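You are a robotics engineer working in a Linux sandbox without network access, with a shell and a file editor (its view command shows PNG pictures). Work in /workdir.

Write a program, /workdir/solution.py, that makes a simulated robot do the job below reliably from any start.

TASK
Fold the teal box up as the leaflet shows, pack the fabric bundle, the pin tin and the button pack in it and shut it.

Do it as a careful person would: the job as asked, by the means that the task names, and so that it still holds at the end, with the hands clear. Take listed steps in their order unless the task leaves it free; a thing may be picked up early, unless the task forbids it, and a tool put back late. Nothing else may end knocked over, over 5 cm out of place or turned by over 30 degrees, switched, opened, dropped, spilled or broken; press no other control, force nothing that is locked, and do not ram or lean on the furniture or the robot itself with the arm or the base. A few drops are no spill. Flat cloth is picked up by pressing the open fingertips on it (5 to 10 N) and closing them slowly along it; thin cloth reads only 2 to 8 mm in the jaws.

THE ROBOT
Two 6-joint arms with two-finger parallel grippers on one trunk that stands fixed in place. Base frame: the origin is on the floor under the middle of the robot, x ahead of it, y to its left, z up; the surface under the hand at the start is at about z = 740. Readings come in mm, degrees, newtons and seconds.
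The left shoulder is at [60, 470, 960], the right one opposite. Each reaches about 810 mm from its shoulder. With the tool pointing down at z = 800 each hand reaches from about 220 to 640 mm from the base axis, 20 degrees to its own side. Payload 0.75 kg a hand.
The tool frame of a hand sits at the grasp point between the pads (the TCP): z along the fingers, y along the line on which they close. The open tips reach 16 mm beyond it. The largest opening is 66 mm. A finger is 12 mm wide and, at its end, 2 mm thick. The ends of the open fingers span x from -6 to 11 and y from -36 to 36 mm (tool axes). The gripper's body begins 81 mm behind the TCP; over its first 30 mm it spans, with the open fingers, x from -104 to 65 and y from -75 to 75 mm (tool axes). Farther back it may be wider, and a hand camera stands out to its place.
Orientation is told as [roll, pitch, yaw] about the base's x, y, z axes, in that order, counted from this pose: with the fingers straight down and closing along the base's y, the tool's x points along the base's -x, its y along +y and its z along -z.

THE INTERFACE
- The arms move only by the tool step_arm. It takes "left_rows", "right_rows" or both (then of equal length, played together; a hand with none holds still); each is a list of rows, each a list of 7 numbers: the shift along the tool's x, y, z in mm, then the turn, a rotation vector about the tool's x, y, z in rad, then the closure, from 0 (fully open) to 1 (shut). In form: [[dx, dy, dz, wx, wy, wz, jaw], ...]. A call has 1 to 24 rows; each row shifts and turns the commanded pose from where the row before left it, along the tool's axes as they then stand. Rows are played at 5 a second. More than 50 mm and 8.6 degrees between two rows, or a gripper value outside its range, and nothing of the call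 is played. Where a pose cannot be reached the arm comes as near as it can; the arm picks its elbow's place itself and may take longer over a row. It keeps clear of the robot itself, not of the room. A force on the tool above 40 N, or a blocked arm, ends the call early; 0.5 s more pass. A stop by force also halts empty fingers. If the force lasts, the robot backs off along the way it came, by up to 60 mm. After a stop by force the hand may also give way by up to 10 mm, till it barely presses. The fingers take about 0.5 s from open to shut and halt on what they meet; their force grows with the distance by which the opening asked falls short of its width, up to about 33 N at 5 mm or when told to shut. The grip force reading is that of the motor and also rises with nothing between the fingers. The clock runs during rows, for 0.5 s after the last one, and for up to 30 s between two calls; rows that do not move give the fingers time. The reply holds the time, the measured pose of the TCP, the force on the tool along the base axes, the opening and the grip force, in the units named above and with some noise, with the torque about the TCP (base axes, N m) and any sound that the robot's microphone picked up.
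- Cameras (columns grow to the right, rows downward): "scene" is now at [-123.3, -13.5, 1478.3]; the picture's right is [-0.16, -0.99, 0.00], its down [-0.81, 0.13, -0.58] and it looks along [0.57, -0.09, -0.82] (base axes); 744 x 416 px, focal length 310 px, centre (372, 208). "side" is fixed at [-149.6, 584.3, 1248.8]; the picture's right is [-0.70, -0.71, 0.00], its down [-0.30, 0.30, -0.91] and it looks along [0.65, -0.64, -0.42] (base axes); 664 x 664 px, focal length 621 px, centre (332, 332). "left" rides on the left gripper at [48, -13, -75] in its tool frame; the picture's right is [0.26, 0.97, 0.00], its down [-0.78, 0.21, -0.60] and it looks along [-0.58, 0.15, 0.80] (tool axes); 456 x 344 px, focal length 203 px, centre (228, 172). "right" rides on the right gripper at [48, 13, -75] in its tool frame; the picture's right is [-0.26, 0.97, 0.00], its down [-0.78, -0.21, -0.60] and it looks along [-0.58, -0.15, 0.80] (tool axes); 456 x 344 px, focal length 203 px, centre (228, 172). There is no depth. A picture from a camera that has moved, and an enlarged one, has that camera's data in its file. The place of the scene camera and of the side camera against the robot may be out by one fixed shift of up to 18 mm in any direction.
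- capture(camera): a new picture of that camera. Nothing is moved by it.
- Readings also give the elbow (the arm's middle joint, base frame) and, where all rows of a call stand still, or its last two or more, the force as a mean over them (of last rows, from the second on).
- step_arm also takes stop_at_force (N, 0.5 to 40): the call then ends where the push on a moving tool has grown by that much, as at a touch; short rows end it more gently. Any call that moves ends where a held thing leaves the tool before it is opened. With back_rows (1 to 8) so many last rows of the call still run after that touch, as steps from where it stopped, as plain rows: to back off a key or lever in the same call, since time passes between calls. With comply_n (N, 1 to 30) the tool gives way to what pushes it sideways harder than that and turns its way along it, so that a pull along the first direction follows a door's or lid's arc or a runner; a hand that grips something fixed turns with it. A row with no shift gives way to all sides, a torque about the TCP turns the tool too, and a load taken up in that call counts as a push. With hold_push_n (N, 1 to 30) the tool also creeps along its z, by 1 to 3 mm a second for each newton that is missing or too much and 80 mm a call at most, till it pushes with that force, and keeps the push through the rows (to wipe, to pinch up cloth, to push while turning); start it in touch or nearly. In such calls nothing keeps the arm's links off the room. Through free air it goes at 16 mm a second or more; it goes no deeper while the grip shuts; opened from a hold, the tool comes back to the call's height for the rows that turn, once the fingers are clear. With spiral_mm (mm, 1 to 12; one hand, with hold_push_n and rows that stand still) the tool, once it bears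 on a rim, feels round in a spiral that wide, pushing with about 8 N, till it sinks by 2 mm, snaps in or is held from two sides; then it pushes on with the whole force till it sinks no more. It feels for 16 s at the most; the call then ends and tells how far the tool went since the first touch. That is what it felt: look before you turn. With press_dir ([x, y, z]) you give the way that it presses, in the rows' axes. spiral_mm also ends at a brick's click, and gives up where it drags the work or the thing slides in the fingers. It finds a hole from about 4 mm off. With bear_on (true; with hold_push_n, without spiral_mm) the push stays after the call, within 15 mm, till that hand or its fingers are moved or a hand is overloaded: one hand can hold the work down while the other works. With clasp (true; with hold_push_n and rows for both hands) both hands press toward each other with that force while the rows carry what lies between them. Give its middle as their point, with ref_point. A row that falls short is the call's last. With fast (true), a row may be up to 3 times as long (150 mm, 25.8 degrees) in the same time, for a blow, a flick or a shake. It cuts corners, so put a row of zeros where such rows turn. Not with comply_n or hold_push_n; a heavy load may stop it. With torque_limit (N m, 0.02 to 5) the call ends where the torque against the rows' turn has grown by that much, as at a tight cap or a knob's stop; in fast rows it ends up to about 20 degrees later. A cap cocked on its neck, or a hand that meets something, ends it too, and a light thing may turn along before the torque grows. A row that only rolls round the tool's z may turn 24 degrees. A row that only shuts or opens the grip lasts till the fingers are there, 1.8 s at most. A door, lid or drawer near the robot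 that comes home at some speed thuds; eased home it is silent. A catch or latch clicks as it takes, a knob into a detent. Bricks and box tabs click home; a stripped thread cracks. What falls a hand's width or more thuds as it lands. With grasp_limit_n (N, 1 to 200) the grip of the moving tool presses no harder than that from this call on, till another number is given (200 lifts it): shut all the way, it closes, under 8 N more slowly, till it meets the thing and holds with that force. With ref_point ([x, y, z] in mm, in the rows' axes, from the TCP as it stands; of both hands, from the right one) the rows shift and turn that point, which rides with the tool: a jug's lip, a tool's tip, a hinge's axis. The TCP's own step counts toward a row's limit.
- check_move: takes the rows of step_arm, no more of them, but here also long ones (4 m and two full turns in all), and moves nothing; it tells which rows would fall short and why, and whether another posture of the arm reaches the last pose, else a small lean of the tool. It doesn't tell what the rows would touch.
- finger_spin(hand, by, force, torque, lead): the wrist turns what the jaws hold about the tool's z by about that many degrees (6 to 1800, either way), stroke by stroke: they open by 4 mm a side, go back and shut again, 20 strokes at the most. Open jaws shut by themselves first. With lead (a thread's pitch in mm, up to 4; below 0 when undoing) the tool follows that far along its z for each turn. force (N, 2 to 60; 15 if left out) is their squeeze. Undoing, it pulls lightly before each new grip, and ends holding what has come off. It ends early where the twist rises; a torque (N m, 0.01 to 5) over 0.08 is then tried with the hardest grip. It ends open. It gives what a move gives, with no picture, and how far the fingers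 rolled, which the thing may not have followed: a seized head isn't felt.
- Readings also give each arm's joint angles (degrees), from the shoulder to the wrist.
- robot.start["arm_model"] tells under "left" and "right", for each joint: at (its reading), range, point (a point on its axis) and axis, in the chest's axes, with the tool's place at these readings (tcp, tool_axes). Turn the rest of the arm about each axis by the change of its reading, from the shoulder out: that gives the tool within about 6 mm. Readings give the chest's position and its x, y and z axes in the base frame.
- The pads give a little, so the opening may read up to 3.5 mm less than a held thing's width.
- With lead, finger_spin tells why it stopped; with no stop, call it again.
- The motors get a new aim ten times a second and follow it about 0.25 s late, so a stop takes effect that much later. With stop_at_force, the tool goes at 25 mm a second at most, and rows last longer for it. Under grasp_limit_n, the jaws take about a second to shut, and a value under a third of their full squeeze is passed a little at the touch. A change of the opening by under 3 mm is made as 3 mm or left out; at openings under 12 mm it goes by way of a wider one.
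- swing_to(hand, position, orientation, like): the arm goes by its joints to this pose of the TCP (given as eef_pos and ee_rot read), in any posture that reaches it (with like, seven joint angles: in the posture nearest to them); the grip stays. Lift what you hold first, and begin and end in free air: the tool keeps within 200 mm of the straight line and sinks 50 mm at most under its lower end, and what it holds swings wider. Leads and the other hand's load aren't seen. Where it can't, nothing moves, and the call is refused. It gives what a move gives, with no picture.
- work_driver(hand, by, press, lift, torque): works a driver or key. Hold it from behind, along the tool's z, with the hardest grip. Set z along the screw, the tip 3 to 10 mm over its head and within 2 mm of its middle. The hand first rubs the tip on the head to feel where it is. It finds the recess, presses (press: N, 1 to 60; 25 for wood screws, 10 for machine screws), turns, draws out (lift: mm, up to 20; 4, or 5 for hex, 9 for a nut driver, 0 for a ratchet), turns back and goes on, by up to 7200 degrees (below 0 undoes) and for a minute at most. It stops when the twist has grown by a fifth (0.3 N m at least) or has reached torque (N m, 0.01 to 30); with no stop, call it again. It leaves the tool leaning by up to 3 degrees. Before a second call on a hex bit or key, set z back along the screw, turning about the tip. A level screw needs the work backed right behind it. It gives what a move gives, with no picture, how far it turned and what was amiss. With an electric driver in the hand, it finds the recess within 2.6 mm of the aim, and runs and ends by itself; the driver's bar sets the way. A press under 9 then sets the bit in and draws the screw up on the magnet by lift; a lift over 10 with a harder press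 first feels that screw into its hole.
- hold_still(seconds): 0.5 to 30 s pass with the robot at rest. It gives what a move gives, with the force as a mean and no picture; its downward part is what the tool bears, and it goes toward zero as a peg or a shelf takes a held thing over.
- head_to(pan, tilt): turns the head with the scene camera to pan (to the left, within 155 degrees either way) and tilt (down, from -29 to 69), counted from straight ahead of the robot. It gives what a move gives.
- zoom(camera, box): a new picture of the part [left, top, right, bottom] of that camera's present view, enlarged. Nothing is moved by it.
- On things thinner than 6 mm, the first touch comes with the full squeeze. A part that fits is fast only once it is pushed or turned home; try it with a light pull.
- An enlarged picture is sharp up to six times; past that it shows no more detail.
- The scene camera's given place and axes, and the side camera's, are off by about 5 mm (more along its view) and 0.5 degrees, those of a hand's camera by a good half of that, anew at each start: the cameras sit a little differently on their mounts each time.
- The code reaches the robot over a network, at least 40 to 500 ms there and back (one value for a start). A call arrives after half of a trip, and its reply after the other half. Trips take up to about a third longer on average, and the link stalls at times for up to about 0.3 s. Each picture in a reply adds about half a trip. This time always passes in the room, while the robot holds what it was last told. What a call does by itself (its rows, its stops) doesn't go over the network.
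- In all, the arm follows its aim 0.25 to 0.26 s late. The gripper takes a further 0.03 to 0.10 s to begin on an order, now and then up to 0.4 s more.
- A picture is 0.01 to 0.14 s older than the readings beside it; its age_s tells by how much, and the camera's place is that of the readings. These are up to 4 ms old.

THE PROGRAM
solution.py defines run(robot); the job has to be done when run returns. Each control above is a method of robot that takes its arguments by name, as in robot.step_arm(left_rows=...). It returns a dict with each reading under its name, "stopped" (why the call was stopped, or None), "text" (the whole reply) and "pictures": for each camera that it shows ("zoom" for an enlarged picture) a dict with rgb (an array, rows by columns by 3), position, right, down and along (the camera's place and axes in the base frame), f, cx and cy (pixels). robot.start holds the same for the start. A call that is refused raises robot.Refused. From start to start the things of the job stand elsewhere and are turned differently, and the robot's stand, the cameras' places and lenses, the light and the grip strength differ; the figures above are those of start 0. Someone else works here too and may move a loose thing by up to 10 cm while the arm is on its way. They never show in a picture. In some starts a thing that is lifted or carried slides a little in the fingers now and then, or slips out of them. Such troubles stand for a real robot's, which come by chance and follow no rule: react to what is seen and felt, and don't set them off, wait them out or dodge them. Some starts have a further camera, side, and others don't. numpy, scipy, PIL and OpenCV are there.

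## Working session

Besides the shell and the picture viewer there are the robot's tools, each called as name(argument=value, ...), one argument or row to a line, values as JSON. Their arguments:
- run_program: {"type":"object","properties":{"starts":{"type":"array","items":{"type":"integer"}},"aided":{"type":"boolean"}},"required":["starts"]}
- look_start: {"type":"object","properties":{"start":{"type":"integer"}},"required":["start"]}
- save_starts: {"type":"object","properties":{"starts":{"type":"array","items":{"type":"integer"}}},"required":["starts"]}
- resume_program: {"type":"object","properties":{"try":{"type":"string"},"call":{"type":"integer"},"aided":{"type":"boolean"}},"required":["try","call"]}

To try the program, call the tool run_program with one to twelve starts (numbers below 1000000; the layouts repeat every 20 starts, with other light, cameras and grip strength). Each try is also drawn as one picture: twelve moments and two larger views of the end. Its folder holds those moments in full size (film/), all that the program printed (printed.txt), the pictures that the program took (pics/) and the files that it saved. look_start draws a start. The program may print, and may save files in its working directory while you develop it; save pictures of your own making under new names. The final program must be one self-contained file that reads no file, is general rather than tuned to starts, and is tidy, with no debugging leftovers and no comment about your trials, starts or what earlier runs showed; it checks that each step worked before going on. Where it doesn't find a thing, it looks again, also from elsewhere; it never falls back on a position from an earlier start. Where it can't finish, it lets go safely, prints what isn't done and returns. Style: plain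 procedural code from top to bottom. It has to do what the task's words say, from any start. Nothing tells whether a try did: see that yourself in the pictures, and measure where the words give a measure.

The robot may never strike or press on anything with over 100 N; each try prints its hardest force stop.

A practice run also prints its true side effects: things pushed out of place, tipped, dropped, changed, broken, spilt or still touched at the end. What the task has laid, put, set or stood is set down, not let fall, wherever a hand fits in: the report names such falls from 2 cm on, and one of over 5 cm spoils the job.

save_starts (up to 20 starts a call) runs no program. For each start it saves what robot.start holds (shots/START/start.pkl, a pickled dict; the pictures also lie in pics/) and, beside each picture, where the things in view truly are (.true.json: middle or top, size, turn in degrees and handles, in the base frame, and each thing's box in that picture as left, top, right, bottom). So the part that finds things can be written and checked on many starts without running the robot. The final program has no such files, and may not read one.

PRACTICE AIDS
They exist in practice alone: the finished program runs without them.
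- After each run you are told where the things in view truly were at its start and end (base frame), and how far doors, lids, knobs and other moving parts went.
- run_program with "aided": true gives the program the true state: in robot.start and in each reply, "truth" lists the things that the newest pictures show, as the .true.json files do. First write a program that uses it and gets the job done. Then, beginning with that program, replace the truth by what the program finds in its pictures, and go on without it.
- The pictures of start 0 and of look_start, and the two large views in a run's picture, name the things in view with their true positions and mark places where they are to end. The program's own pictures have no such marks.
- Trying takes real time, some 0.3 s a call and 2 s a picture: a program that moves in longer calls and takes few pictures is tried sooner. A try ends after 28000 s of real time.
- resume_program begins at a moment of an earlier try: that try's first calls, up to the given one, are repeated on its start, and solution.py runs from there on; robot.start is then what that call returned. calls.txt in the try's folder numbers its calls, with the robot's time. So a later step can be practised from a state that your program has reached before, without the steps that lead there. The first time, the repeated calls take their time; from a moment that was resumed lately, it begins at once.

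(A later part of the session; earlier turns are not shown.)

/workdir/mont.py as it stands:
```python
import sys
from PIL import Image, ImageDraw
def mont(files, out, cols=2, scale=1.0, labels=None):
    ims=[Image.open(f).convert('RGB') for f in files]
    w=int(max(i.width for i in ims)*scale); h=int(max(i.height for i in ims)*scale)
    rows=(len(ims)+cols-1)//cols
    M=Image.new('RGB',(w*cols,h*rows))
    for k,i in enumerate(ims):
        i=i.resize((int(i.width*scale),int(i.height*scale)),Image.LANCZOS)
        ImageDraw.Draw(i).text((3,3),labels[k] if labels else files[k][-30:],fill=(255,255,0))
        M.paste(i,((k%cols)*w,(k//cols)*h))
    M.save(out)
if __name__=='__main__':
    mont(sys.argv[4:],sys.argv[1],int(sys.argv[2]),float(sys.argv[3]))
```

```bash
cd /workdir && cat dev/pack.py
```

```text
# ---------------------------------------------------------------- finding the things to pack

THICK = 18.0


def rectangle(x0, x1, y):
    return np.array([(x0, -y), (x1, -y), (x1, y), (x0, y)], float)


# half length, half width and corner radius; colour; its patches seen from above, and how far down they go; place and turn in the tray
ITEMS = {
    "fabric bundle": dict(shape=(42.5, 25, 0), colour="red", patches=[rectangle(-42.5, -11, 25), rectangle(11, 42.5, 25)], depth=6, home=(0, 31, 0)),
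    "pin tin": dict(shape=(25.5, 25.5, 25.5), colour="blue", patches=[25.5 * np.c_[cosd(np.arange(0, 360, 20)), sind(np.arange(0, 360, 20))]],
                    depth=6, home=(-25, -27, 0)),
    "button pack": dict(shape=(27.5, 20, 0), colour="yellow", patches=[rectangle(-27.5, 27.5, 20)], depth=THICK, home=(35, -29, 0)),
}


def colour_patches(picture, name):
    """Numbers the patches of a thing's colour that lie on the pale table, on the card or where it last was, each filled out to its convex hull."""
    colour = ITEMS[name]["colour"]
    last = project(picture, np.r_[state["items"][name][:2], TABLE + THICK]) if name in state["items"] else np.full(2, np.inf)
    rgb = balanced(picture)
    r, g, b = np.moveaxis(rgb / (rgb.mean(2, keepdims=True) + 0.03), 2, 0)
    mask = {"red": r - g - np.abs(g - b) > 0.3, "blue": b - np.maximum(r, g) > 0.3, "yellow": np.minimum(r, g) - b > 0.45}[colour]
    patches = np.zeros(mask.shape, np.int32)
    contours, _ = cv2.findContours(np.uint8(ndimage.binary_opening(mask, np.ones((2, 2)))), cv2.RETR_EXTERNAL, cv2.CHAIN_APPROX_SIMPLE)
    for hull in map(cv2.convexHull, contours):
        (x, y), radius = cv2.minEnclosingCircle(hull)
        around = np.radians(np.arange(0, 360, 10))
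        warmth = ndimage.map_coordinates(r - b, [y + 2 * radius * np.sin(around), x + 2 * radius * np.cos(around)], order=0, mode="nearest")
        if np.percentile(warmth, 40) < 0.3 or np.linalg.norm(last - [x, y]) < 1.5 * radius:
            cv2.fillConvexPoly(patches, hull, 1)
    return ndimage.label(patches)[0]


def ground(place):
    return TABLE + CARD * in_tray(place)


def item_match(picture, patches, name, place):
    """The overlap of a thing, so placed, with the coloured patches that it touches; from 0 to 1."""
    item, top = ITEMS[name], ground(place) + THICK
    cover = np.zeros(patches.shape, np.uint8)
    for corners in item["patches"]:
        flat = place[:2] + corners @ rz(place[2])[:2, :2].T
        pixels = project(picture, [(*p, z) for p in flat for z in (top, top - item["depth"])]) - 0.5
        cv2.fillConvexPoly(cover, np.int32(cv2.convexHull(np.float32(np.clip(pixels, -2000, 2000))) * 16), 1, shift=4)
    shared = np.bincount(patches[cover > 0], minlength=patches.max() + 1)
    sizes = np.bincount(patches.ravel())
    touched = (shared > 0.2 * sizes)[1:] | (shared > 0.2 * shared.sum())[1:]
    return shared[1:].sum() / max(1, shared[0] + np.where(touched, sizes[1:], shared[1:]).sum())


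def fit_item(picture, name):
    """Overlap and place (x, y, angle) of each patch in a picture that may be this thing, the best first."""
    patches = np.pad(colour_patches(picture, name), 100)
    picture = dict(picture, cx=picture["cx"] + 100, cy=picture["cy"] + 100)
    fits = []
    for number, (rows, columns) in enumerate(ndimage.find_objects(patches), 1):
        pixels = np.argwhere(patches[rows, columns] == number)[:, ::-1] + [columns.start + 0.5, rows.start + 0.5]
        flat = on_level(picture, pixels, TABLE + THICK)[:, :2]
        middle = flat.mean(0)
        if not 500 < cv2.contourArea(cv2.convexHull(np.float32(flat))) < 6000 or np.linalg.norm(middle - state["box"][0][:2]) > 580:
            continue
        margin = 2 * max(rows.stop - rows.start, columns.stop - columns.start)
        x0, y0 = max(0, columns.start - margin), max(0, rows.start - margin)
        part, view = patches[y0:rows.stop + margin, x0:columns.stop + margin], dict(picture, cx=picture["cx"] - x0, cy=picture["cy"] - y0)

        def score(x):
            return item_match(view, part, name, x)

        offset = ITEMS[name]["patches"][0].mean(0)
        x = max((np.r_[middle - rz(a)[:2, :2] @ offset, a] for a in np.radians(np.arange(0, 360, 15))), key=score)
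        best = score(x)
        for step in (4, 2, 1, 0.5):
            for way in list(np.diag([step, step, step / 40])) * 3:
                for sign in (1, -1):
                    while (better := score(x + sign * way)) > best:
                        x, best = x + sign * way, better
        fits.append((best, x))
    return sorted(fits, key=lambda fit: -fit[0])


def spot_item(camera, name):
    """The thing's place as one camera sees it; None if it doesn't."""
    fits = fit_item(take(camera), name)
    if camera == "scene":
        closer = [fit_item(take(camera, np.r_[place[:2], TABLE + THICK], 80), name) for score, place in fits[:2] if score > 0.25]
        fits = sorted(sum(closer, []), key=lambda fit: -fit[0])
    spotted(camera, name, fits)
    if fits and fits[0][0] > 0.55:
        state["items"][name] = fits[0][1]
        return fits[0][1]
    return None


def still_there(name, place):
    """Whether the left hand's camera, which from close by may make out just a part of the thing, has it at this place."""
    fits = fit_item(take("left"), name)
    spotted("close", name, fits)
    return any(score > 0.35 and np.linalg.norm((at - place)[:2]) < 5 + 1.5 * state["attempt"] for score, at in fits)


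def find_item(name):
    """Looks for a thing with the scene camera and with the left hand's, which goes from place to place until it is found."""
    p, R, gap = rest_station("left")
    for shift in ((0, 0, 0), (-80, -70, 0), (130, -60, 0), (0, -260, 0), (40, 150, 0)):
        move(left=(p + shift, R, gap), swing=True, speed=45)
        for camera in ("scene", "left"):
            place = spot_item(camera, name)
            if place is not None:
                return place
    raise Trouble(f"the {name} isn't to be seen")


# ---------------------------------------------------------------- packing

GRIP_HEIGHT = 5.0
PLATFORM = (-320, 0, 0, 500, 700, 0, 830)


def obstacles(but):
    """Upright blocks (x, y, angle, half length, half width, corner radius, top): the robot's platform, the tray's walls, the other things."""
    angle = box_place()[2]
    walls = [(*on_box(x, y, 0)[:2], angle, length, width, 0, TABLE + 53) for x, y, length, width in
             ((SIDE_HINGE, 0, 1.5, 87), (-SIDE_HINGE, 0, 1.5, 87), (0, SANDWICH, 83, 5), (0, 86, 83, 2))]
    return [PLATFORM] + walls + [(*place, *ITEMS[name]["shape"], ground(place) + THICK) for name, place in state["items"].items() if name != but]


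def clearance(points, blocks):
    least = np.inf
    for x, y, angle, length, width, radius, top in blocks:
        out = np.abs((points[:, :2] - [x, y]) @ rz(angle)[:2, :2]) - [length - radius, width - radius]
        beside = np.linalg.norm(np.maximum(out, 0), axis=1) + np.minimum(out.max(1), 0) - radius
        least = min(least, np.maximum(beside, points[:, 2] - top).min())
    return least


def hand_points(p, R, gap):
    """Points on the outsides of the fingers and on the corners of the gripper's body."""
    fingers = [(x * (5 + 0.37 * s), y * (gap / 2 + 2 + 0.45 * s), -s) for s in range(0, 61, 4) for x in (-1, 0, 1) for y in (-1, 1)]
    body = [(x, side * y, -97) for x, y in ((-110, 22), (-70, 22), (-32, 75), (28, 75), (62, 22)) for side in (-1, 1)]
    return p + np.array(fingers + body) @ R.T


def item_points(name, place):
    length, width, radius = ITEMS[name]["shape"]
    a = np.arange(5, 360, 10)
    rim = np.c_[np.clip(2 * cosd(a), -1, 1) * (length - radius) + radius * cosd(a), np.clip(2 * sind(a), -1, 1) * (width - radius) + radius * sind(a)]
    return np.c_[place[:2] + np.r_[rim, [(0, 0)]] @ rz(place[2])[:2, :2].T, np.full(len(a) + 1, TABLE)]


def heading_of(p):
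    return np.arctan2(*(p[:2] - SHOULDER["left"][:2])[::-1])


def carrying_at(xy, height, roll, lean, gap):
    """The left fingers round a thing whose bottom is at this height; rolled from the arm's heading, leaning about the line they close on."""
    return np.r_[xy[:2], height + GRIP_HEIGHT], rz(heading_of(xy) + roll) @ ry(np.radians(lean)) @ DOWN, gap


def grip_rolls(name, place, across):
    """The rolls at which the fingers close across the thing's width (0) or its length (1)."""
    turns = np.arange(0, 360, 30) if ITEMS[name]["shape"][2] else np.array([0, 180]) + 90 * across
    return [roll for roll in wrap(place[2] + np.radians(turns) - heading_of(place)) if abs(roll) < np.radians(160)]


def best_grip(name, place, across, lean, play):
    """Cost and roll of the best way to have the fingers, `play` wider than the thing, round it at a place."""
    options = [(np.inf, 0)]
    for roll in grip_rolls(name, place, across):
        station = carrying_at(place, ground(place), roll, lean, 2 * ITEMS[name]["shape"][1 - across] + play)
        q, reach = posture("left", *station[:2]), wrist_reach("left", *station[:2])
        if q is not None and reach < 584 and abs(q[4]) > 0.35 and abs(q[5]) < 2.9:
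            points = hand_points(*station)
            blocks = obstacles(name)
            room = min(clearance(points, blocks[1:]), clearance(points, blocks[:1]) - 12)
            if room > -4:
                options.append((3 * max(0, 8 - room) + max(0, reach - 560) / 2 + abs(roll) + abs(lean) / 5, roll))
    return min(options)


def plan_carry(name, place, targets, leans):
    """The cheapest way to carry a thing to one of the targets: (across, lean, roll there, target, roll at the target); None if there is none."""
    plans = []
    for across in (0, 1) if ITEMS[name]["shape"][1] < ITEMS[name]["shape"][0] < 30 else (0,):
        for lean in leans:
            cost, roll = best_grip(name, place, across, lean, 12)
            for target in targets if cost < np.inf else ():
                more, last_roll = best_grip(name, target, across, lean, 6)
                plans.append((cost + more + 6 * across + 5 * state["tried"].count((name, across, lean)), across, lean, roll, target, last_roll))
    best = min(plans, key=lambda plan: plan[0], default=[np.inf])
    return best[1:] if best[0] < np.inf else None


def choose_plan(name, place):
    """Straight to the thing's place in the tray, or to another free one there, or else first to a handier place just in front of the tray."""
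    def free(targets, room):
        return [target for target in targets if clearance(item_points(name, target), obstacles(name)) > room]

    def tray(x, y, angle):
        return np.r_[on_box(x, y, 0)[:2], box_place()[2] + np.radians(angle)]

    home = free([tray(*ITEMS[name]["home"])], 2)
    targets = home or free([tray(x, y, a) for x in range(-42, 43, 6) for y in range(-36, 49, 6) for a in (0, 90)], 3)
    table = free([tray(x, y, a) for x in (0, -55, -110) for y in (-185, -245) for a in (0, 45, 90, 135)], 30)
    if not targets:
        return None
    return (plan_carry(name, place, targets, range(-20, 21, 10)) or plan_carry(name, place, table, range(-36, 37, 12))
            or plan_carry(name, place, table, (-48, -42)))


def hover(name):
    """Brings the open fingers over a thing; returns the plan for carrying it."""
    place = state["items"][name]
    plan = choose_plan(name, place)
    if plan is None:
        raise Trouble(f"the fingers can't get round the {name}")
    p, R, gap = carrying_at(place, ground(place), plan[2], plan[1], OPENING)
    move(left=(p - 100 * R[:, 2], R, gap), swing=True, speed=45, within=3)
    return plan


def pick_up(name):
    """Follows a thing until two looks agree on where it lies, then grips it; returns the plan for carrying it."""
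    for _ in range(5):
        last = state["items"][name]
        hover(name)
        locate_lid()
        place = spot_item("left", name)
        if place is None:
            place = find_item(name)
        if np.linalg.norm((place - last)[:2]) < 12:
            break
    else:
        raise Trouble(f"the {name} doesn't stay where it was seen")
    plan = across, lean, roll, _, _ = hover(name)
    state["tried"].append((name, across, lean))
    width = 2 * ITEMS[name]["shape"][1 - across]
    p, R, gap = carrying_at(place, ground(place), roll, lean, min(OPENING, width + (10 if in_tray(place) else 18)))
    move(left=(p - 24 * R[:, 2], R, gap), speed=20, within=1)
    if not still_there(name, place):
        raise Trouble(f"the {name} is no longer under the fingers")
    move(left=(p, R, gap), speed=8, within=2)
    move(left=[(p, R, 0)] * 7, grasp_limit_n=10)
    debug(f"gripped a{across} l{lean} r{np.degrees(roll):.0f}")
    if abs(state["reply"]["left_width"] - width + 1) > 7:
        raise Trouble(f"the {name} isn't between the fingers")
    return plan


def holding():
    return state["reply"]["left_width"] > 25 and "left the tool" not in (state["reply"]["stopped"] or "")


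def set_down(station):
    move(left=lifted(station, 24), speed=10, within=1)
    if not holding():
        raise Trouble("the thing has slipped out of the fingers")
    move(left=[station, pushing(station, 0, 0, -2)], speed=6)
    state["carrying"] = False
    debug("set")
    (p, R), gap = tip("left"), state["reply"]["left_width"] + 8
    move(left=[(p, R, 0)] + [(p, R, gap)] * 2, grasp_limit_n=200)
    move(left=(p + [0, 0, 30], R, gap), speed=8)
    park("left")


def carry_to(place, roll, lean):
    """Takes the held thing to over a place: low over the table, and higher than the walls near the box."""
    p, R = goal("left")[:2]
    way = []
    for at in np.linspace(np.r_[p[:2], wrap(np.arctan2(-R[0, 1], R[1, 1]) - heading_of(p))], np.r_[place[:2], roll], 13):
        near_box = np.linalg.norm(at[:2] - state["box"][0][:2]) < 185
        way.append(carrying_at(at, TABLE + (66 if near_box else 28), at[2], lean, 0))
    move(left=way, speed=22, swivel=6, within=1.5)


def carry(name):
    """Takes a thing to its place, and follows the box if that is moved meanwhile; if it can't get there, it puts the thing back."""
    keep_tray_at_spot()
    _, lean, roll, target, last_roll = pick_up(name)
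    place = state["items"][name]
    state["carrying"] = True
    try:
        carry_to(target, last_roll, lean)
        state["items"][name] = target
        locate()
        moved = state["items"][name]
        if off_spot(moved, target) > 6:
            target, last_roll = moved, last_roll + moved[2] - target[2] + heading_of(target) - heading_of(moved)
            carry_to(target, last_roll, lean)
    except Trouble:
        if holding():
            carry_to(place, roll, lean)
            set_down(carrying_at(place, ground(place), roll, lean, 0))
        raise
    set_down(carrying_at(target, ground(target), last_roll, lean, 0))
    state["set_down"].add((name, in_tray(target)))


def packed(name):
    """A thing that has merely fallen into the tray is still to be set in its place, if the fingers get round it."""
    place = find_item(name)
    x, y, _ = ((item_points(name, place) - state["box"][0]) @ state["box"][1]).T
    if np.abs(x).max() > 75 or y.min() < -66 or y.max() > 84:
        return False
    return (name, True) in state["set_down"] or [grip[0] for grip in state["tried"]].count(name) > 3 or choose_plan(name, place) is None


def pack():
    """Packs the things one by one, then checks on all of them once more."""
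    for name in ITEMS:
        spot_item("scene", name)
    for name in [*ITEMS, *ITEMS]:
        repeat_until(lambda: packed(name), lambda: carry(name), f"the {name} isn't in the box", 6)
    locate_lid()
```

View /workdir/runs/081_start91/film.png

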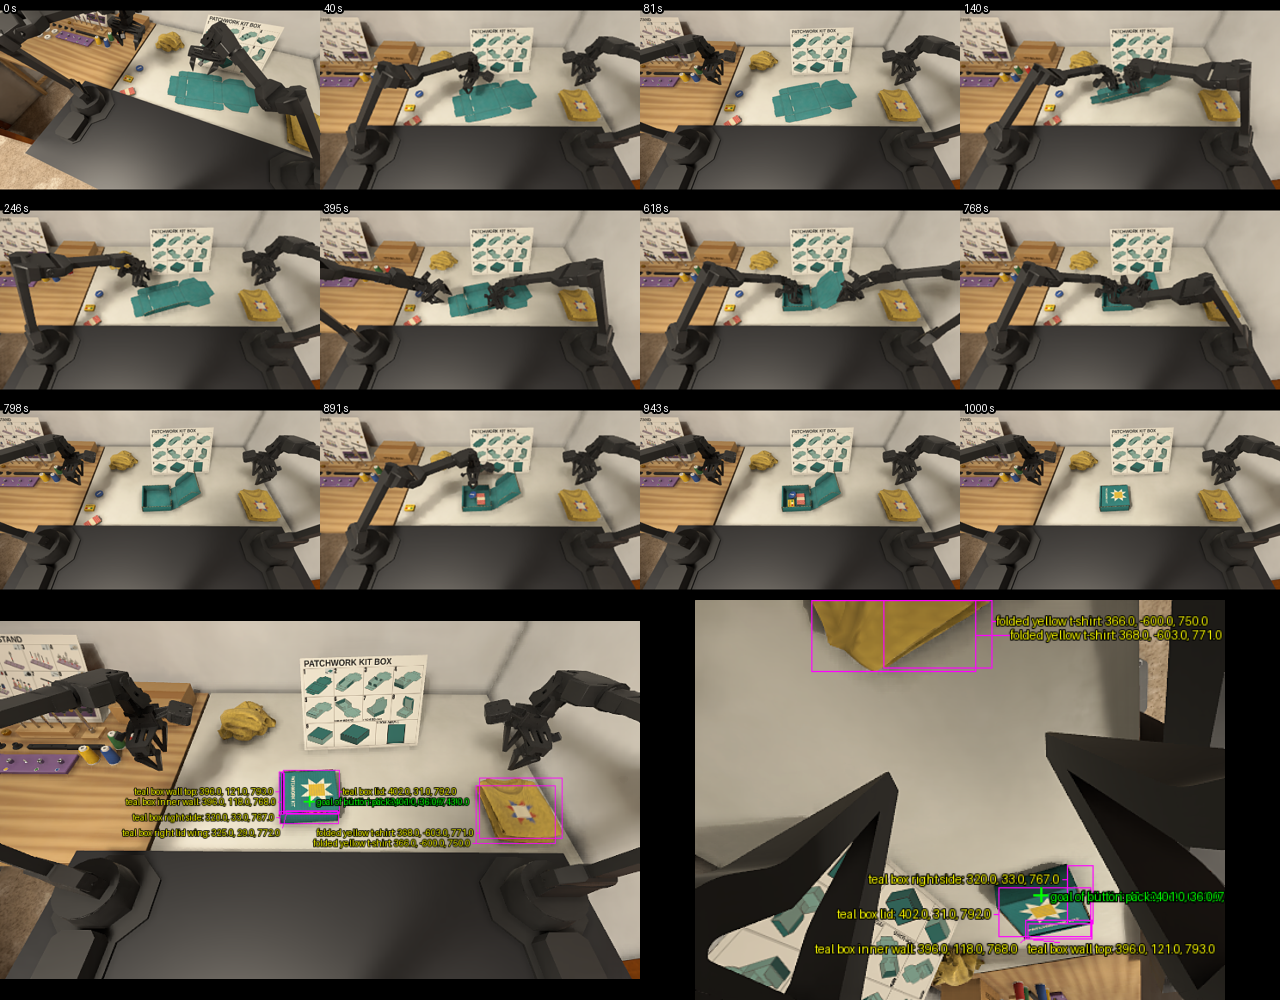

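```bash
cd /workdir && python3 -c "
from mont import mont
d='runs/081_start91/pics/'
n=['485_left','498_zoom','499_zoom','513_zoom','538_zoom','552_zoom','559_zoom','562_zoom','563_zoom']
mont([d+x+'.png' for x in n],'/tmp/m.png',3,0.7,n)"; sed -n 484,512p runs/081_start91/calls.txt | cut -c1-260; ls runs/081_start129/pics | grep png | tail -75 | tr '\n' ' '; echo; echo; ls runs/081_start121/pics | grep png | tail -75 | tr '\n' ' '
```

```text
484 920.7 s step_arm
485 921.7 s step_arm
486 922.8 s step_arm
487 923.8 s step_arm
488 924.8 s step_arm
489 924.8 s zoom
490 924.9 s zoom
491 927.0 s step_arm
492 928.0 s step_arm
493 929.0 s step_arm
494 930.0 s step_arm
495 930.9 s step_arm
496 932.7 s step_arm
497 934.1 s step_arm
498 935.5 s step_arm
499 937.0 s step_arm
500 940.8 s step_arm
501 941.6 s step_arm
502 941.6 s capture
503 941.8 s zoom
504 942.7 s step_arm
505 942.7 s capture
506 942.9 s zoom
507 943.1 s zoom
508 944.2 s step_arm
509 944.4 s capture
510 944.5 s zoom
511 945.4 s step_arm
512 945.5 s capture
461_zoom.png 477_zoom.png 478_zoom.png 481_zoom.png 482_zoom.png 483_zoom.png 484_scene.png 485_zoom.png 486_zoom.png 487_scene.png 488_zoom.png 489_scene.png 490_zoom.png 492_scene.png 493_zoom.png 494_zoom.png 498_zoom.png 499_zoom.png 500_left.png 507_left.png 514_zoom.png 515_zoom.png 528_scene.png 529_zoom.png 530_zoom.png 532_scene.png 533_zoom.png 536_zoom.png 537_zoom.png 538_left.png 544_left.png 553_zoom.png 554_zoom.png 566_scene.png 567_zoom.png 569_scene.png 570_zoom.png 573_zoom.png 574_zoom.png 575_left.png 582_left.png 604_zoom.png 605_zoom.png 606_zoom.png 609_scene.png 610_zoom.png 612_zoom.png 613_zoom.png 614_left.png 622_left.png 629_zoom.png 630_zoom.png 642_scene.png 643_zoom.png 645_zoom.png 646_zoom.png 647_left.png 653_left.png 662_zoom.png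 663_zoom.png 675_scene.png 676_zoom.png 678_scene.png 679_zoom.png 680_zoom.png 682_scene.png 683_zoom.png 685_scene.png 686_zoom.png 687_zoom.png 688_zoom.png 689_zoom.png 715_zoom.png 716_zoom.png 717_zoom.png 

443_scene.png 444_zoom.png 445_scene.png 446_zoom.png 448_scene.png 449_zoom.png 450_zoom.png 452_zoom.png 453_zoom.png 454_left.png 461_left.png 472_zoom.png 473_zoom.png 486_scene.png 487_zoom.png 488_zoom.png 490_scene.png 491_zoom.png 495_zoom.png 496_zoom.png 497_left.png 504_left.png 510_zoom.png 511_zoom.png 522_scene.png 523_zoom.png 525_scene.png 526_zoom.png 528_zoom.png 529_zoom.png 530_left.png 535_left.png 540_zoom.png 541_zoom.png 542_zoom.png 544_scene.png 545_zoom.png 547_zoom.png 548_zoom.png 549_left.png 557_left.png 567_zoom.png 568_zoom.png 580_scene.png 581_zoom.png 583_zoom.png 584_zoom.png 585_left.png 592_left.png 597_zoom.png 598_zoom.png 599_zoom.png 601_scene.png 602_zoom.png 604_zoom.png 605_zoom.png 606_left.png 612_left.png 618_zoom.png 619_zoom.png 629_scene.png 630_zoom.png 632_scene.png 633_zoom.png 634_zoom.png 636_scene.png 637_zoom.png 639_scene.png 640_zoom.png 641_zoom.png 642_zoom.png 643_zoom.png 660_zoom.png 661_zoom.png 662_zoom.png 
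```

View /tmp/m.png

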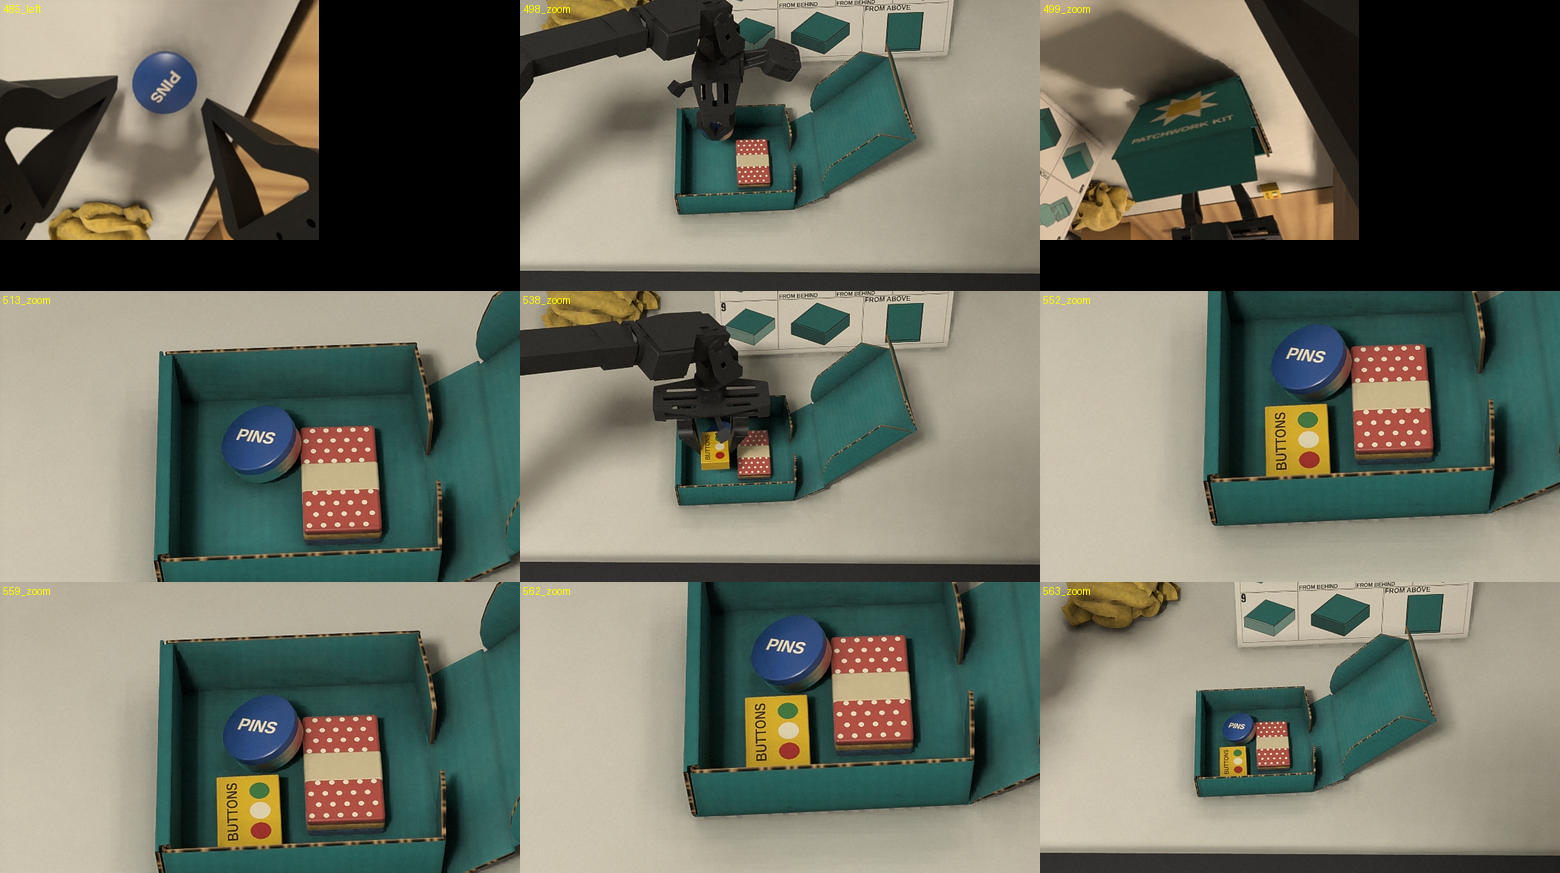

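```bash
cd /workdir && python3 -c "
from mont import mont
d='runs/081_start129/pics/'
n=['507_left','514_zoom','528_scene','544_left','553_zoom','567_zoom','575_left','582_left','604_zoom','609_scene','610_zoom','614_left','622_left','629_zoom','643_zoom','647_left','653_left','662_zoom','676_zoom','687_zoom']
mont([d+x+'.png' for x in n],'/tmp/m.png',4,0.55,n)
d='runs/081_start121/pics/'
n=['461_left','472_zoom','487_zoom','504_left','510_zoom','523_zoom','530_left','535_left','544_scene','549_left','557_left','567_zoom','580_scene','581_zoom','585_left','592_left','606_left','612_left','618_zoom','641_zoom']
mont([d+x+'.png' for x in n],'/tmp/m2.png',4,0.55,n)"
```

```text
(no output)
```

View /tmp/m.png

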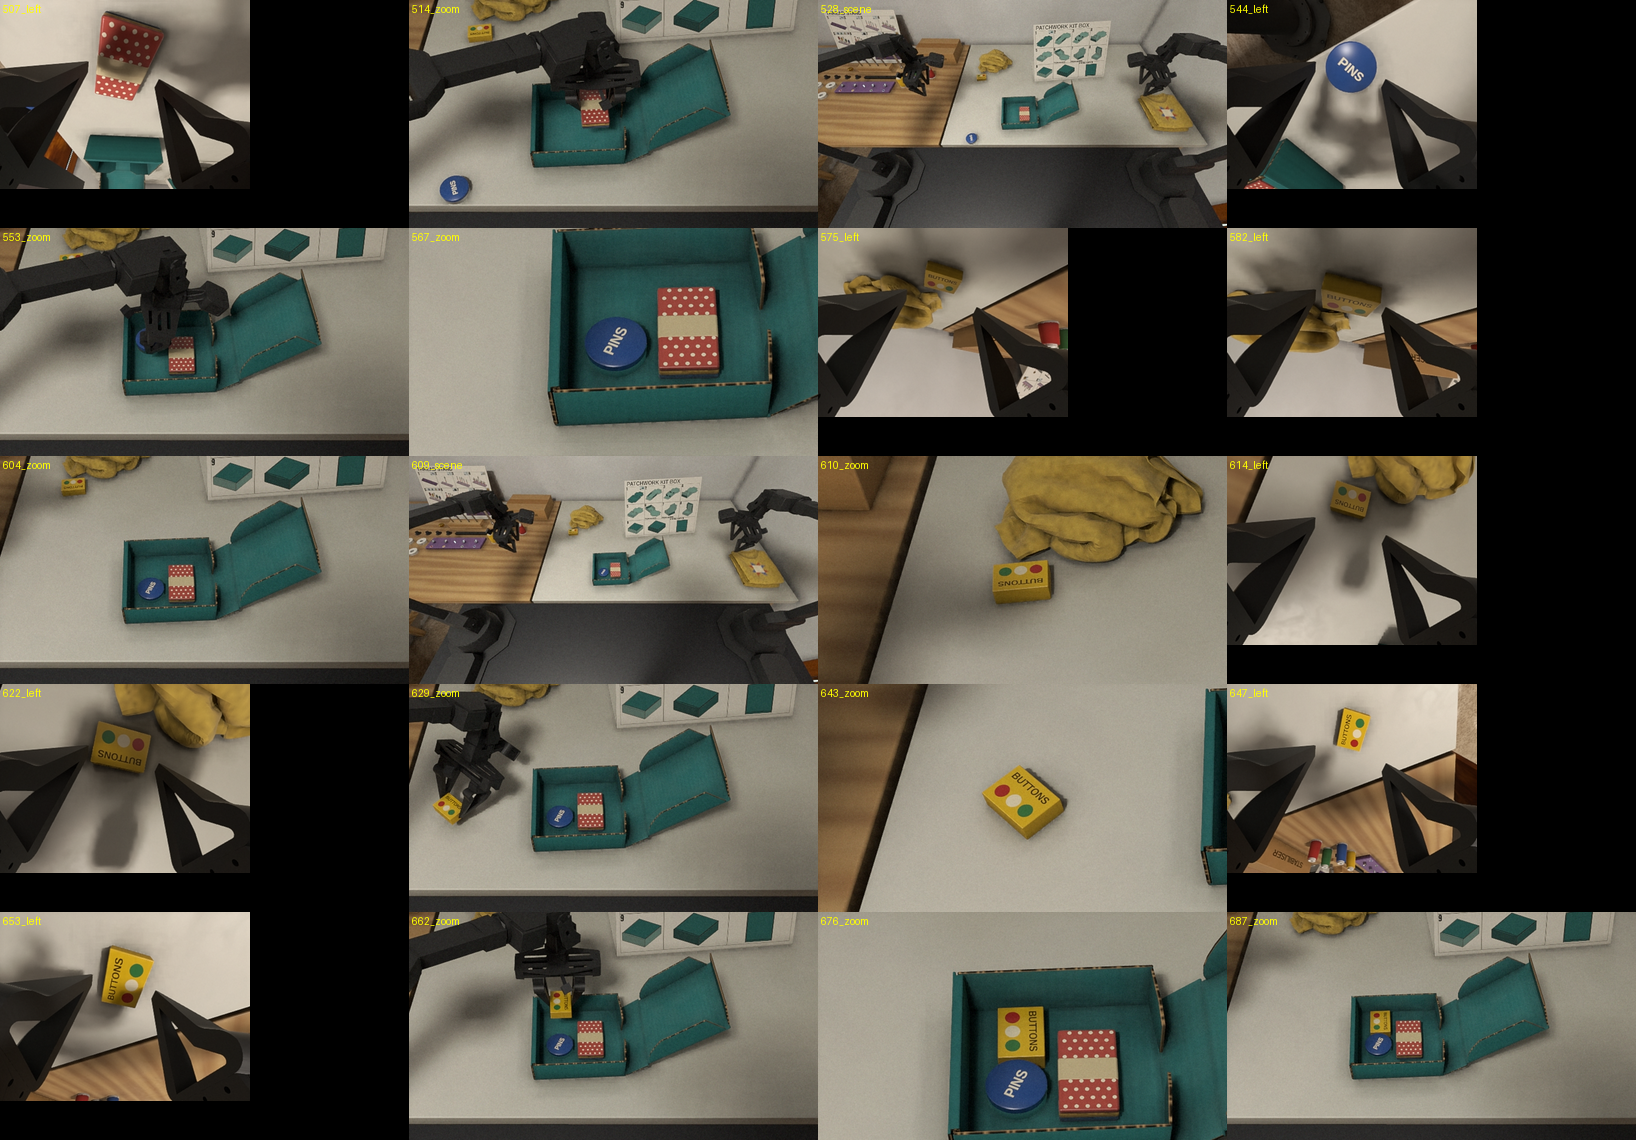

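View /tmp/m2.png

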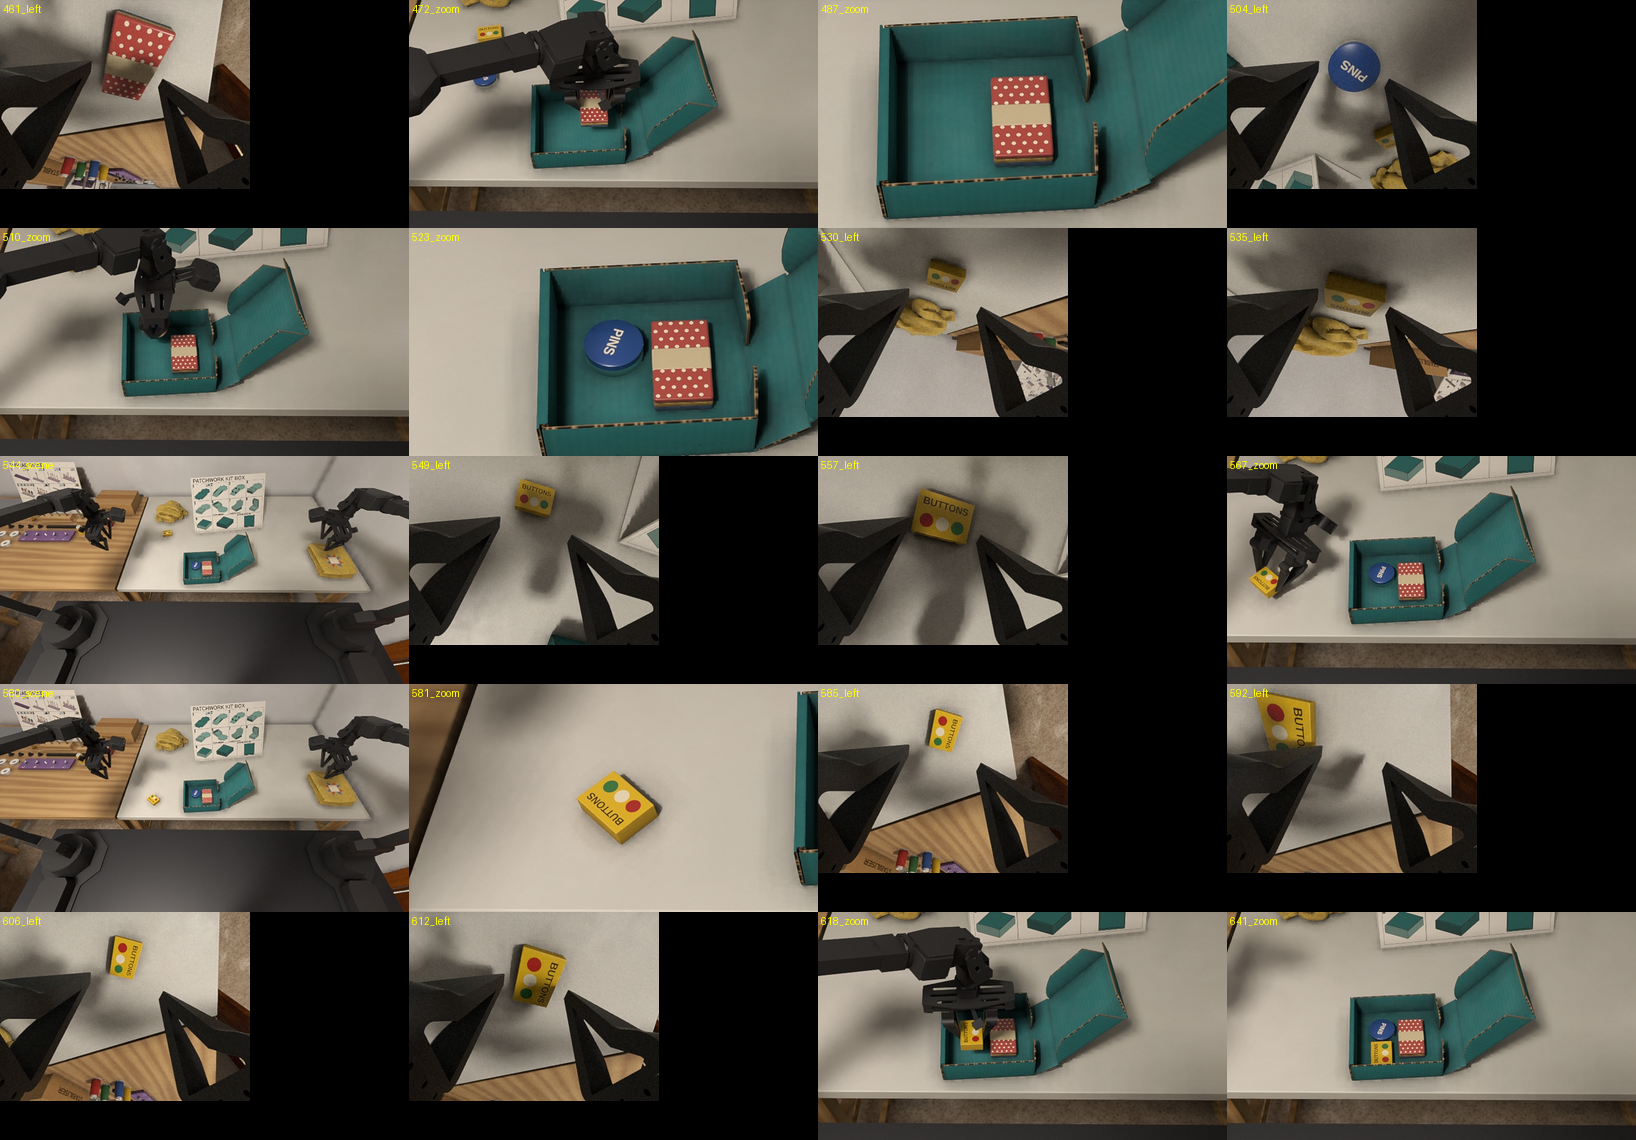

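```bash
cd /workdir && python3 -c "
from mont import mont
import glob,os,re
fs=[];ls=[]
for d in sorted(glob.glob('runs/08[01]_start*')):
    p=sorted(glob.glob(d+'/pics/*.png'),key=lambda f:int(os.path.basename(f).split('_')[0]))
    sc=[i for i,f in enumerate(p) if f.endswith('scene.png')]
    fs.append(p[sc[-2]+1]);ls.append(d[5:])
mont(fs,'/tmp/m.png',5,0.45,ls)"; cat dev/main.py; grep -n "def repeat_until" -A28 solution.py
```

```text
# ---------------------------------------------------------------- the job

STEPS = [("find the flat box", calibrate), ("fold up the sides", raise_sides), ("fold in the ears", tuck_ears),
         ("fold and latch the front wall", close_front), ("fold the back wall, the wings and the flap", prepare_lid),
         ("pack the three things", pack), ("shut the lid", close_box)]


def run(the_robot):
    begin(the_robot)
    for number, (what, step) in enumerate(STEPS):
        try:
            step()
        except (Trouble, robot.Refused, np.linalg.LinAlgError) as trouble:
            withdraw()
            print(f"Stopped, as {trouble}. Not done: " + "; ".join(left for left, _ in STEPS[number:]) + ".")
            return
        print(f"Done: {what}.")
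1036:def repeat_until(done, step, what, tries=3):
1037-    """Does a step until it has worked; after a mishap it takes the hands away and looks at the whole box anew."""
1038-    state["force_stops"] = 0
1039-    for attempt in range(tries):
1040-        if done():
1041-            return
1042-        state["attempt"] = attempt
1043-        try:
1044-            step()
1045-        except Trouble as trouble:
1046-            state["force_stops"] += "force" in str(trouble)
1047-            print(f"A step failed and is taken up again: {trouble}")
1048-            withdraw()
1049-            locate(*state["loose"])
1050-    if not done():
1051-        raise Trouble(what)
1052-
1053-
1054-# ---------------------------------------------------------------- sides and ears
1055-
1056-def side_of(side):
1057-    return SIDES[side] + " side"
1058-
1059-
1060-def lift_edge(hinge):
1061-    """Pins the blank beyond a side's crease, at x = `hinge`, and lifts the near edge about it, so that this crease takes a set."""
1062-    keep_at_spot(14)
1063-    R = tool_on_box(9, 0, (-1, 0, 0))
1064-    raised = max(WALL * sind(folded("near side")), 0.4)
```

View /tmp/m.png

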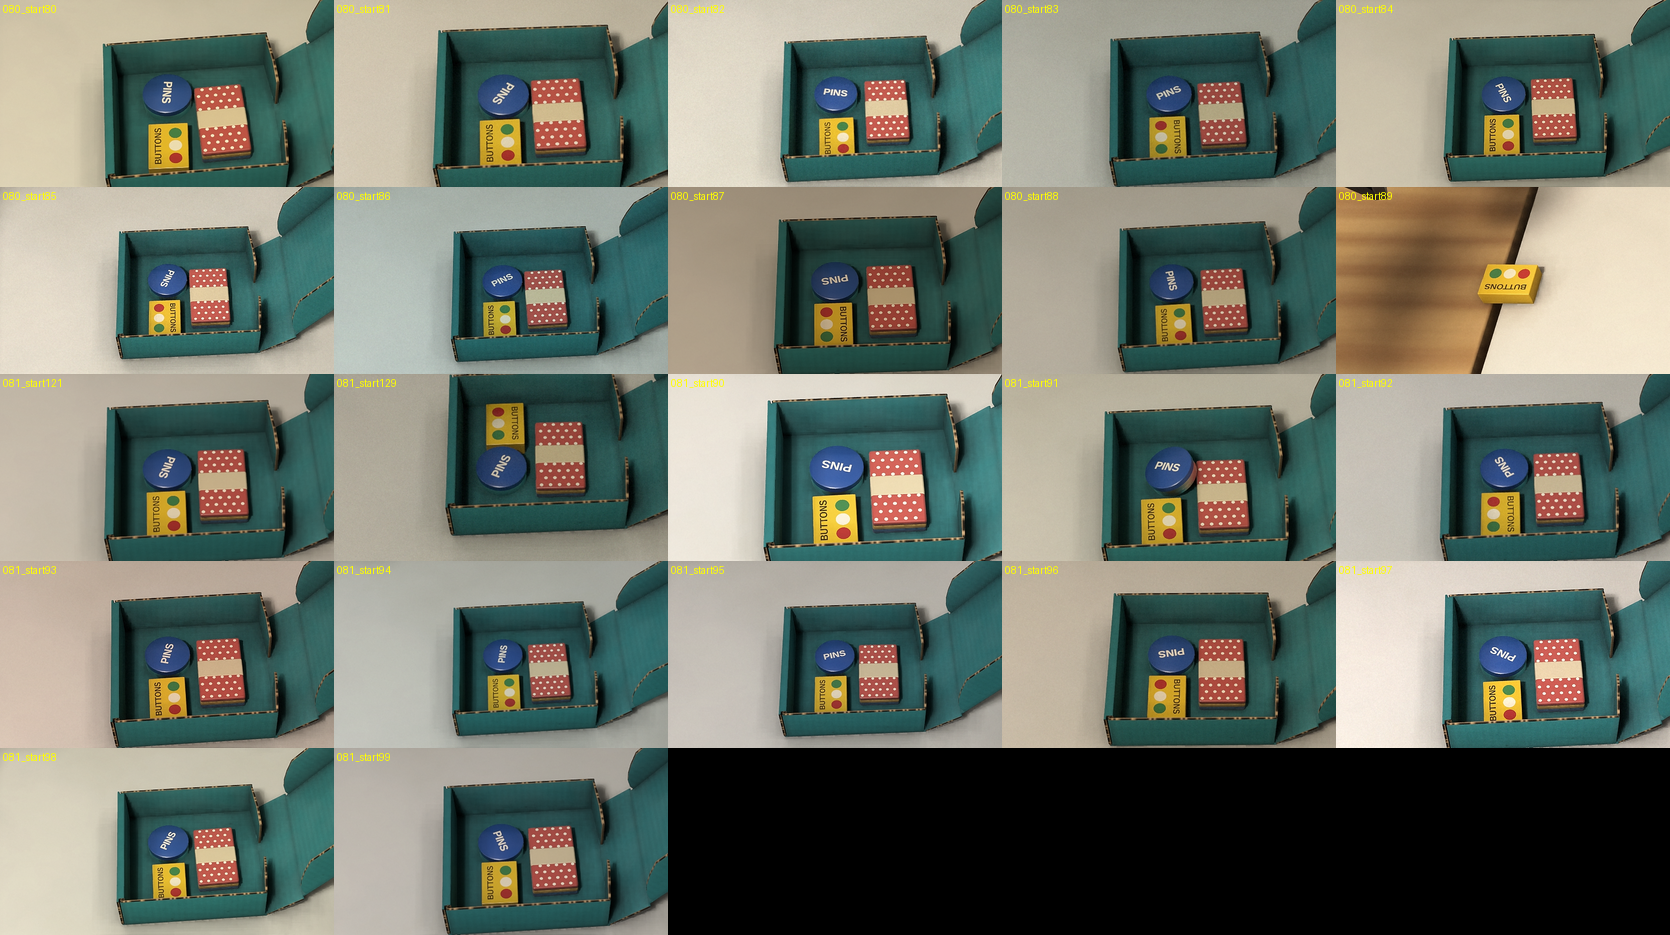

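```bash
cd /workdir && cat dev/tp.py | head -50; cat dev/tp2.py | head -50; cat mk.py
```

```text
import sys,pickle,time,json,glob,numpy as np,cv2
G={'__name__':'x'}; exec(''.join(open(f'/workdir/dev/{p}.py').read() for p in('base','look','track','fold','pack')),G)
np.set_printoptions(precision=0,suppress=True,linewidth=200); st=G['state']
st['box']=G['blank_frame'](G['LID_SPOT']+[0,10,0]); st['tried']=[]; st['left']=dict(offset=np.zeros(6),shift=np.zeros(3))
for s in range(20):
    T={}
    for f in glob.glob(f'shots/{s}/pics/*.true.json'): T.update({t['name']:t for t in json.load(open(f))['things']})
    st['items']={n:np.r_[T[n]['centre'][:2],np.radians(T[n]['yaw'])] for n in G['ITEMS'] if n in T}; o=[]; t0=time.time()
    for n in list(st['items']):
        o.append('|')
        for k in range(3):
            pl=G['choose_plan'](n,st['items'][n])
            if not pl: o.append('NONE'); break
            a,l,r,t,r2=pl; c=[G['best_grip'](n,p,a,l,g)[0] for p,g in((st['items'][n],12),(t,6))]
            o.append(f"a{a} l{l} r{np.degrees(r):.0f}>{np.degrees(r2):.0f} c{c[0]:.0f},{c[1]:.0f}"+('' if G['in_tray'](t) else f' via {t[:2]};')); st['items'][n]=t
            if G['in_tray'](t): break
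    print(s,*o,f'{time.time()-t0:.1f}s')
import sys,pickle,time,json,glob,numpy as np,cv2
from multiprocessing import Pool
G={'__name__':'x'}; exec(''.join(open(f'/workdir/dev/{p}.py').read() for p in('base','look','track','fold','pack')),G)
np.set_printoptions(precision=0,suppress=True,linewidth=200); st=G['state']
st['box']=G['blank_frame'](G['LID_SPOT']+[0,10,0]); st['tried']=[]; st['left']=dict(offset=np.zeros(6),shift=np.zeros(3))
def one(a):
    s,k0=a; rng=np.random.default_rng(s*100+k0); T={}
    for f in glob.glob(f'shots/{s}/pics/*.true.json'): T.update({t['name']:t for t in json.load(open(f))['things']})
    st['items']={n:np.r_[T[n]['centre'][:2],np.radians(T[n]['yaw'])] for n in G['ITEMS'] if n in T}; out=[]
    for i,n in enumerate(list(st['items'])):
        if i==k0%3:
            while True:
                d=rng.uniform(40,100); a=rng.uniform(0,6.3); p=st['items'][n]+[d*np.cos(a),d*np.sin(a),rng.uniform(-.4,.4)]
                if G['clearance'](G['item_points'](n,p),G['obstacles'](n))>8 and 225<p[0]<740: break
            st['items'][n]=p
        p0=st['items'][n]*[1,1,57.3]
        for k in range(4):
            pl=G['choose_plan'](n,st['items'][n])
            if not pl: out.append(f'{s} {n} {p0} NONE at {k}'); break
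            st['tried'].append((n,pl[0],pl[1])); st['items'][n]=pl[3]
            if G['in_tray'](pl[3]):
                if k: out.append(f'via{k}')
                break
        else: out.append(f'{s} {n} {p0} LOOP')
    st['tried']=[]
    return out
if __name__=='__main__':
    from collections import Counter
    with Pool(8) as P: print(Counter(sum(P.map(one,[(s,k) for s in range(20) for k in range(18)]),[])))
#!/usr/bin/env python3
"""mk.py exp.py [run call] : builds solution.py from dev parts; with run+call embeds that checkpoint (resume(r) restores it)"""
import sys,base64,glob,pickle,os,zlib
parts=[p for p in ('base','look','track','fold','pack') if os.path.exists(f'dev/{p}.py')]
s=''.join(open(f'dev/{p}.py').read() for p in parts)+open('dev/dbg.py').read()
if len(sys.argv)>2:
    f=glob.glob(f'runs/{sys.argv[2]}*/ck{sys.argv[3]}.pkl')[0]; st=pickle.load(open(f,'rb'))
    for k,v in list(st.items()):
        if k.endswith(' view'): st[k]=dict(v,rgb=v['rgb']*0)
    st.pop('dcam',None)
    import numpy as np
    for h in('left','right'): st[h]['push']=np.r_[st[h]['push'],0,0,0][:6]
    s+=f'''
CK={base64.b64encode(zlib.compress(pickle.dumps(st)))!r}
def resume(r):
    global robot
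    import base64,zlib
    robot=Counting(r); NC[0]={sys.argv[3]}; state.update(pickle.loads(zlib.decompress(base64.b64decode(CK)))); state['outline']=outline_map()
'''
    print(f)
open('solution.py','w').write(s+open(sys.argv[1]).read())
```

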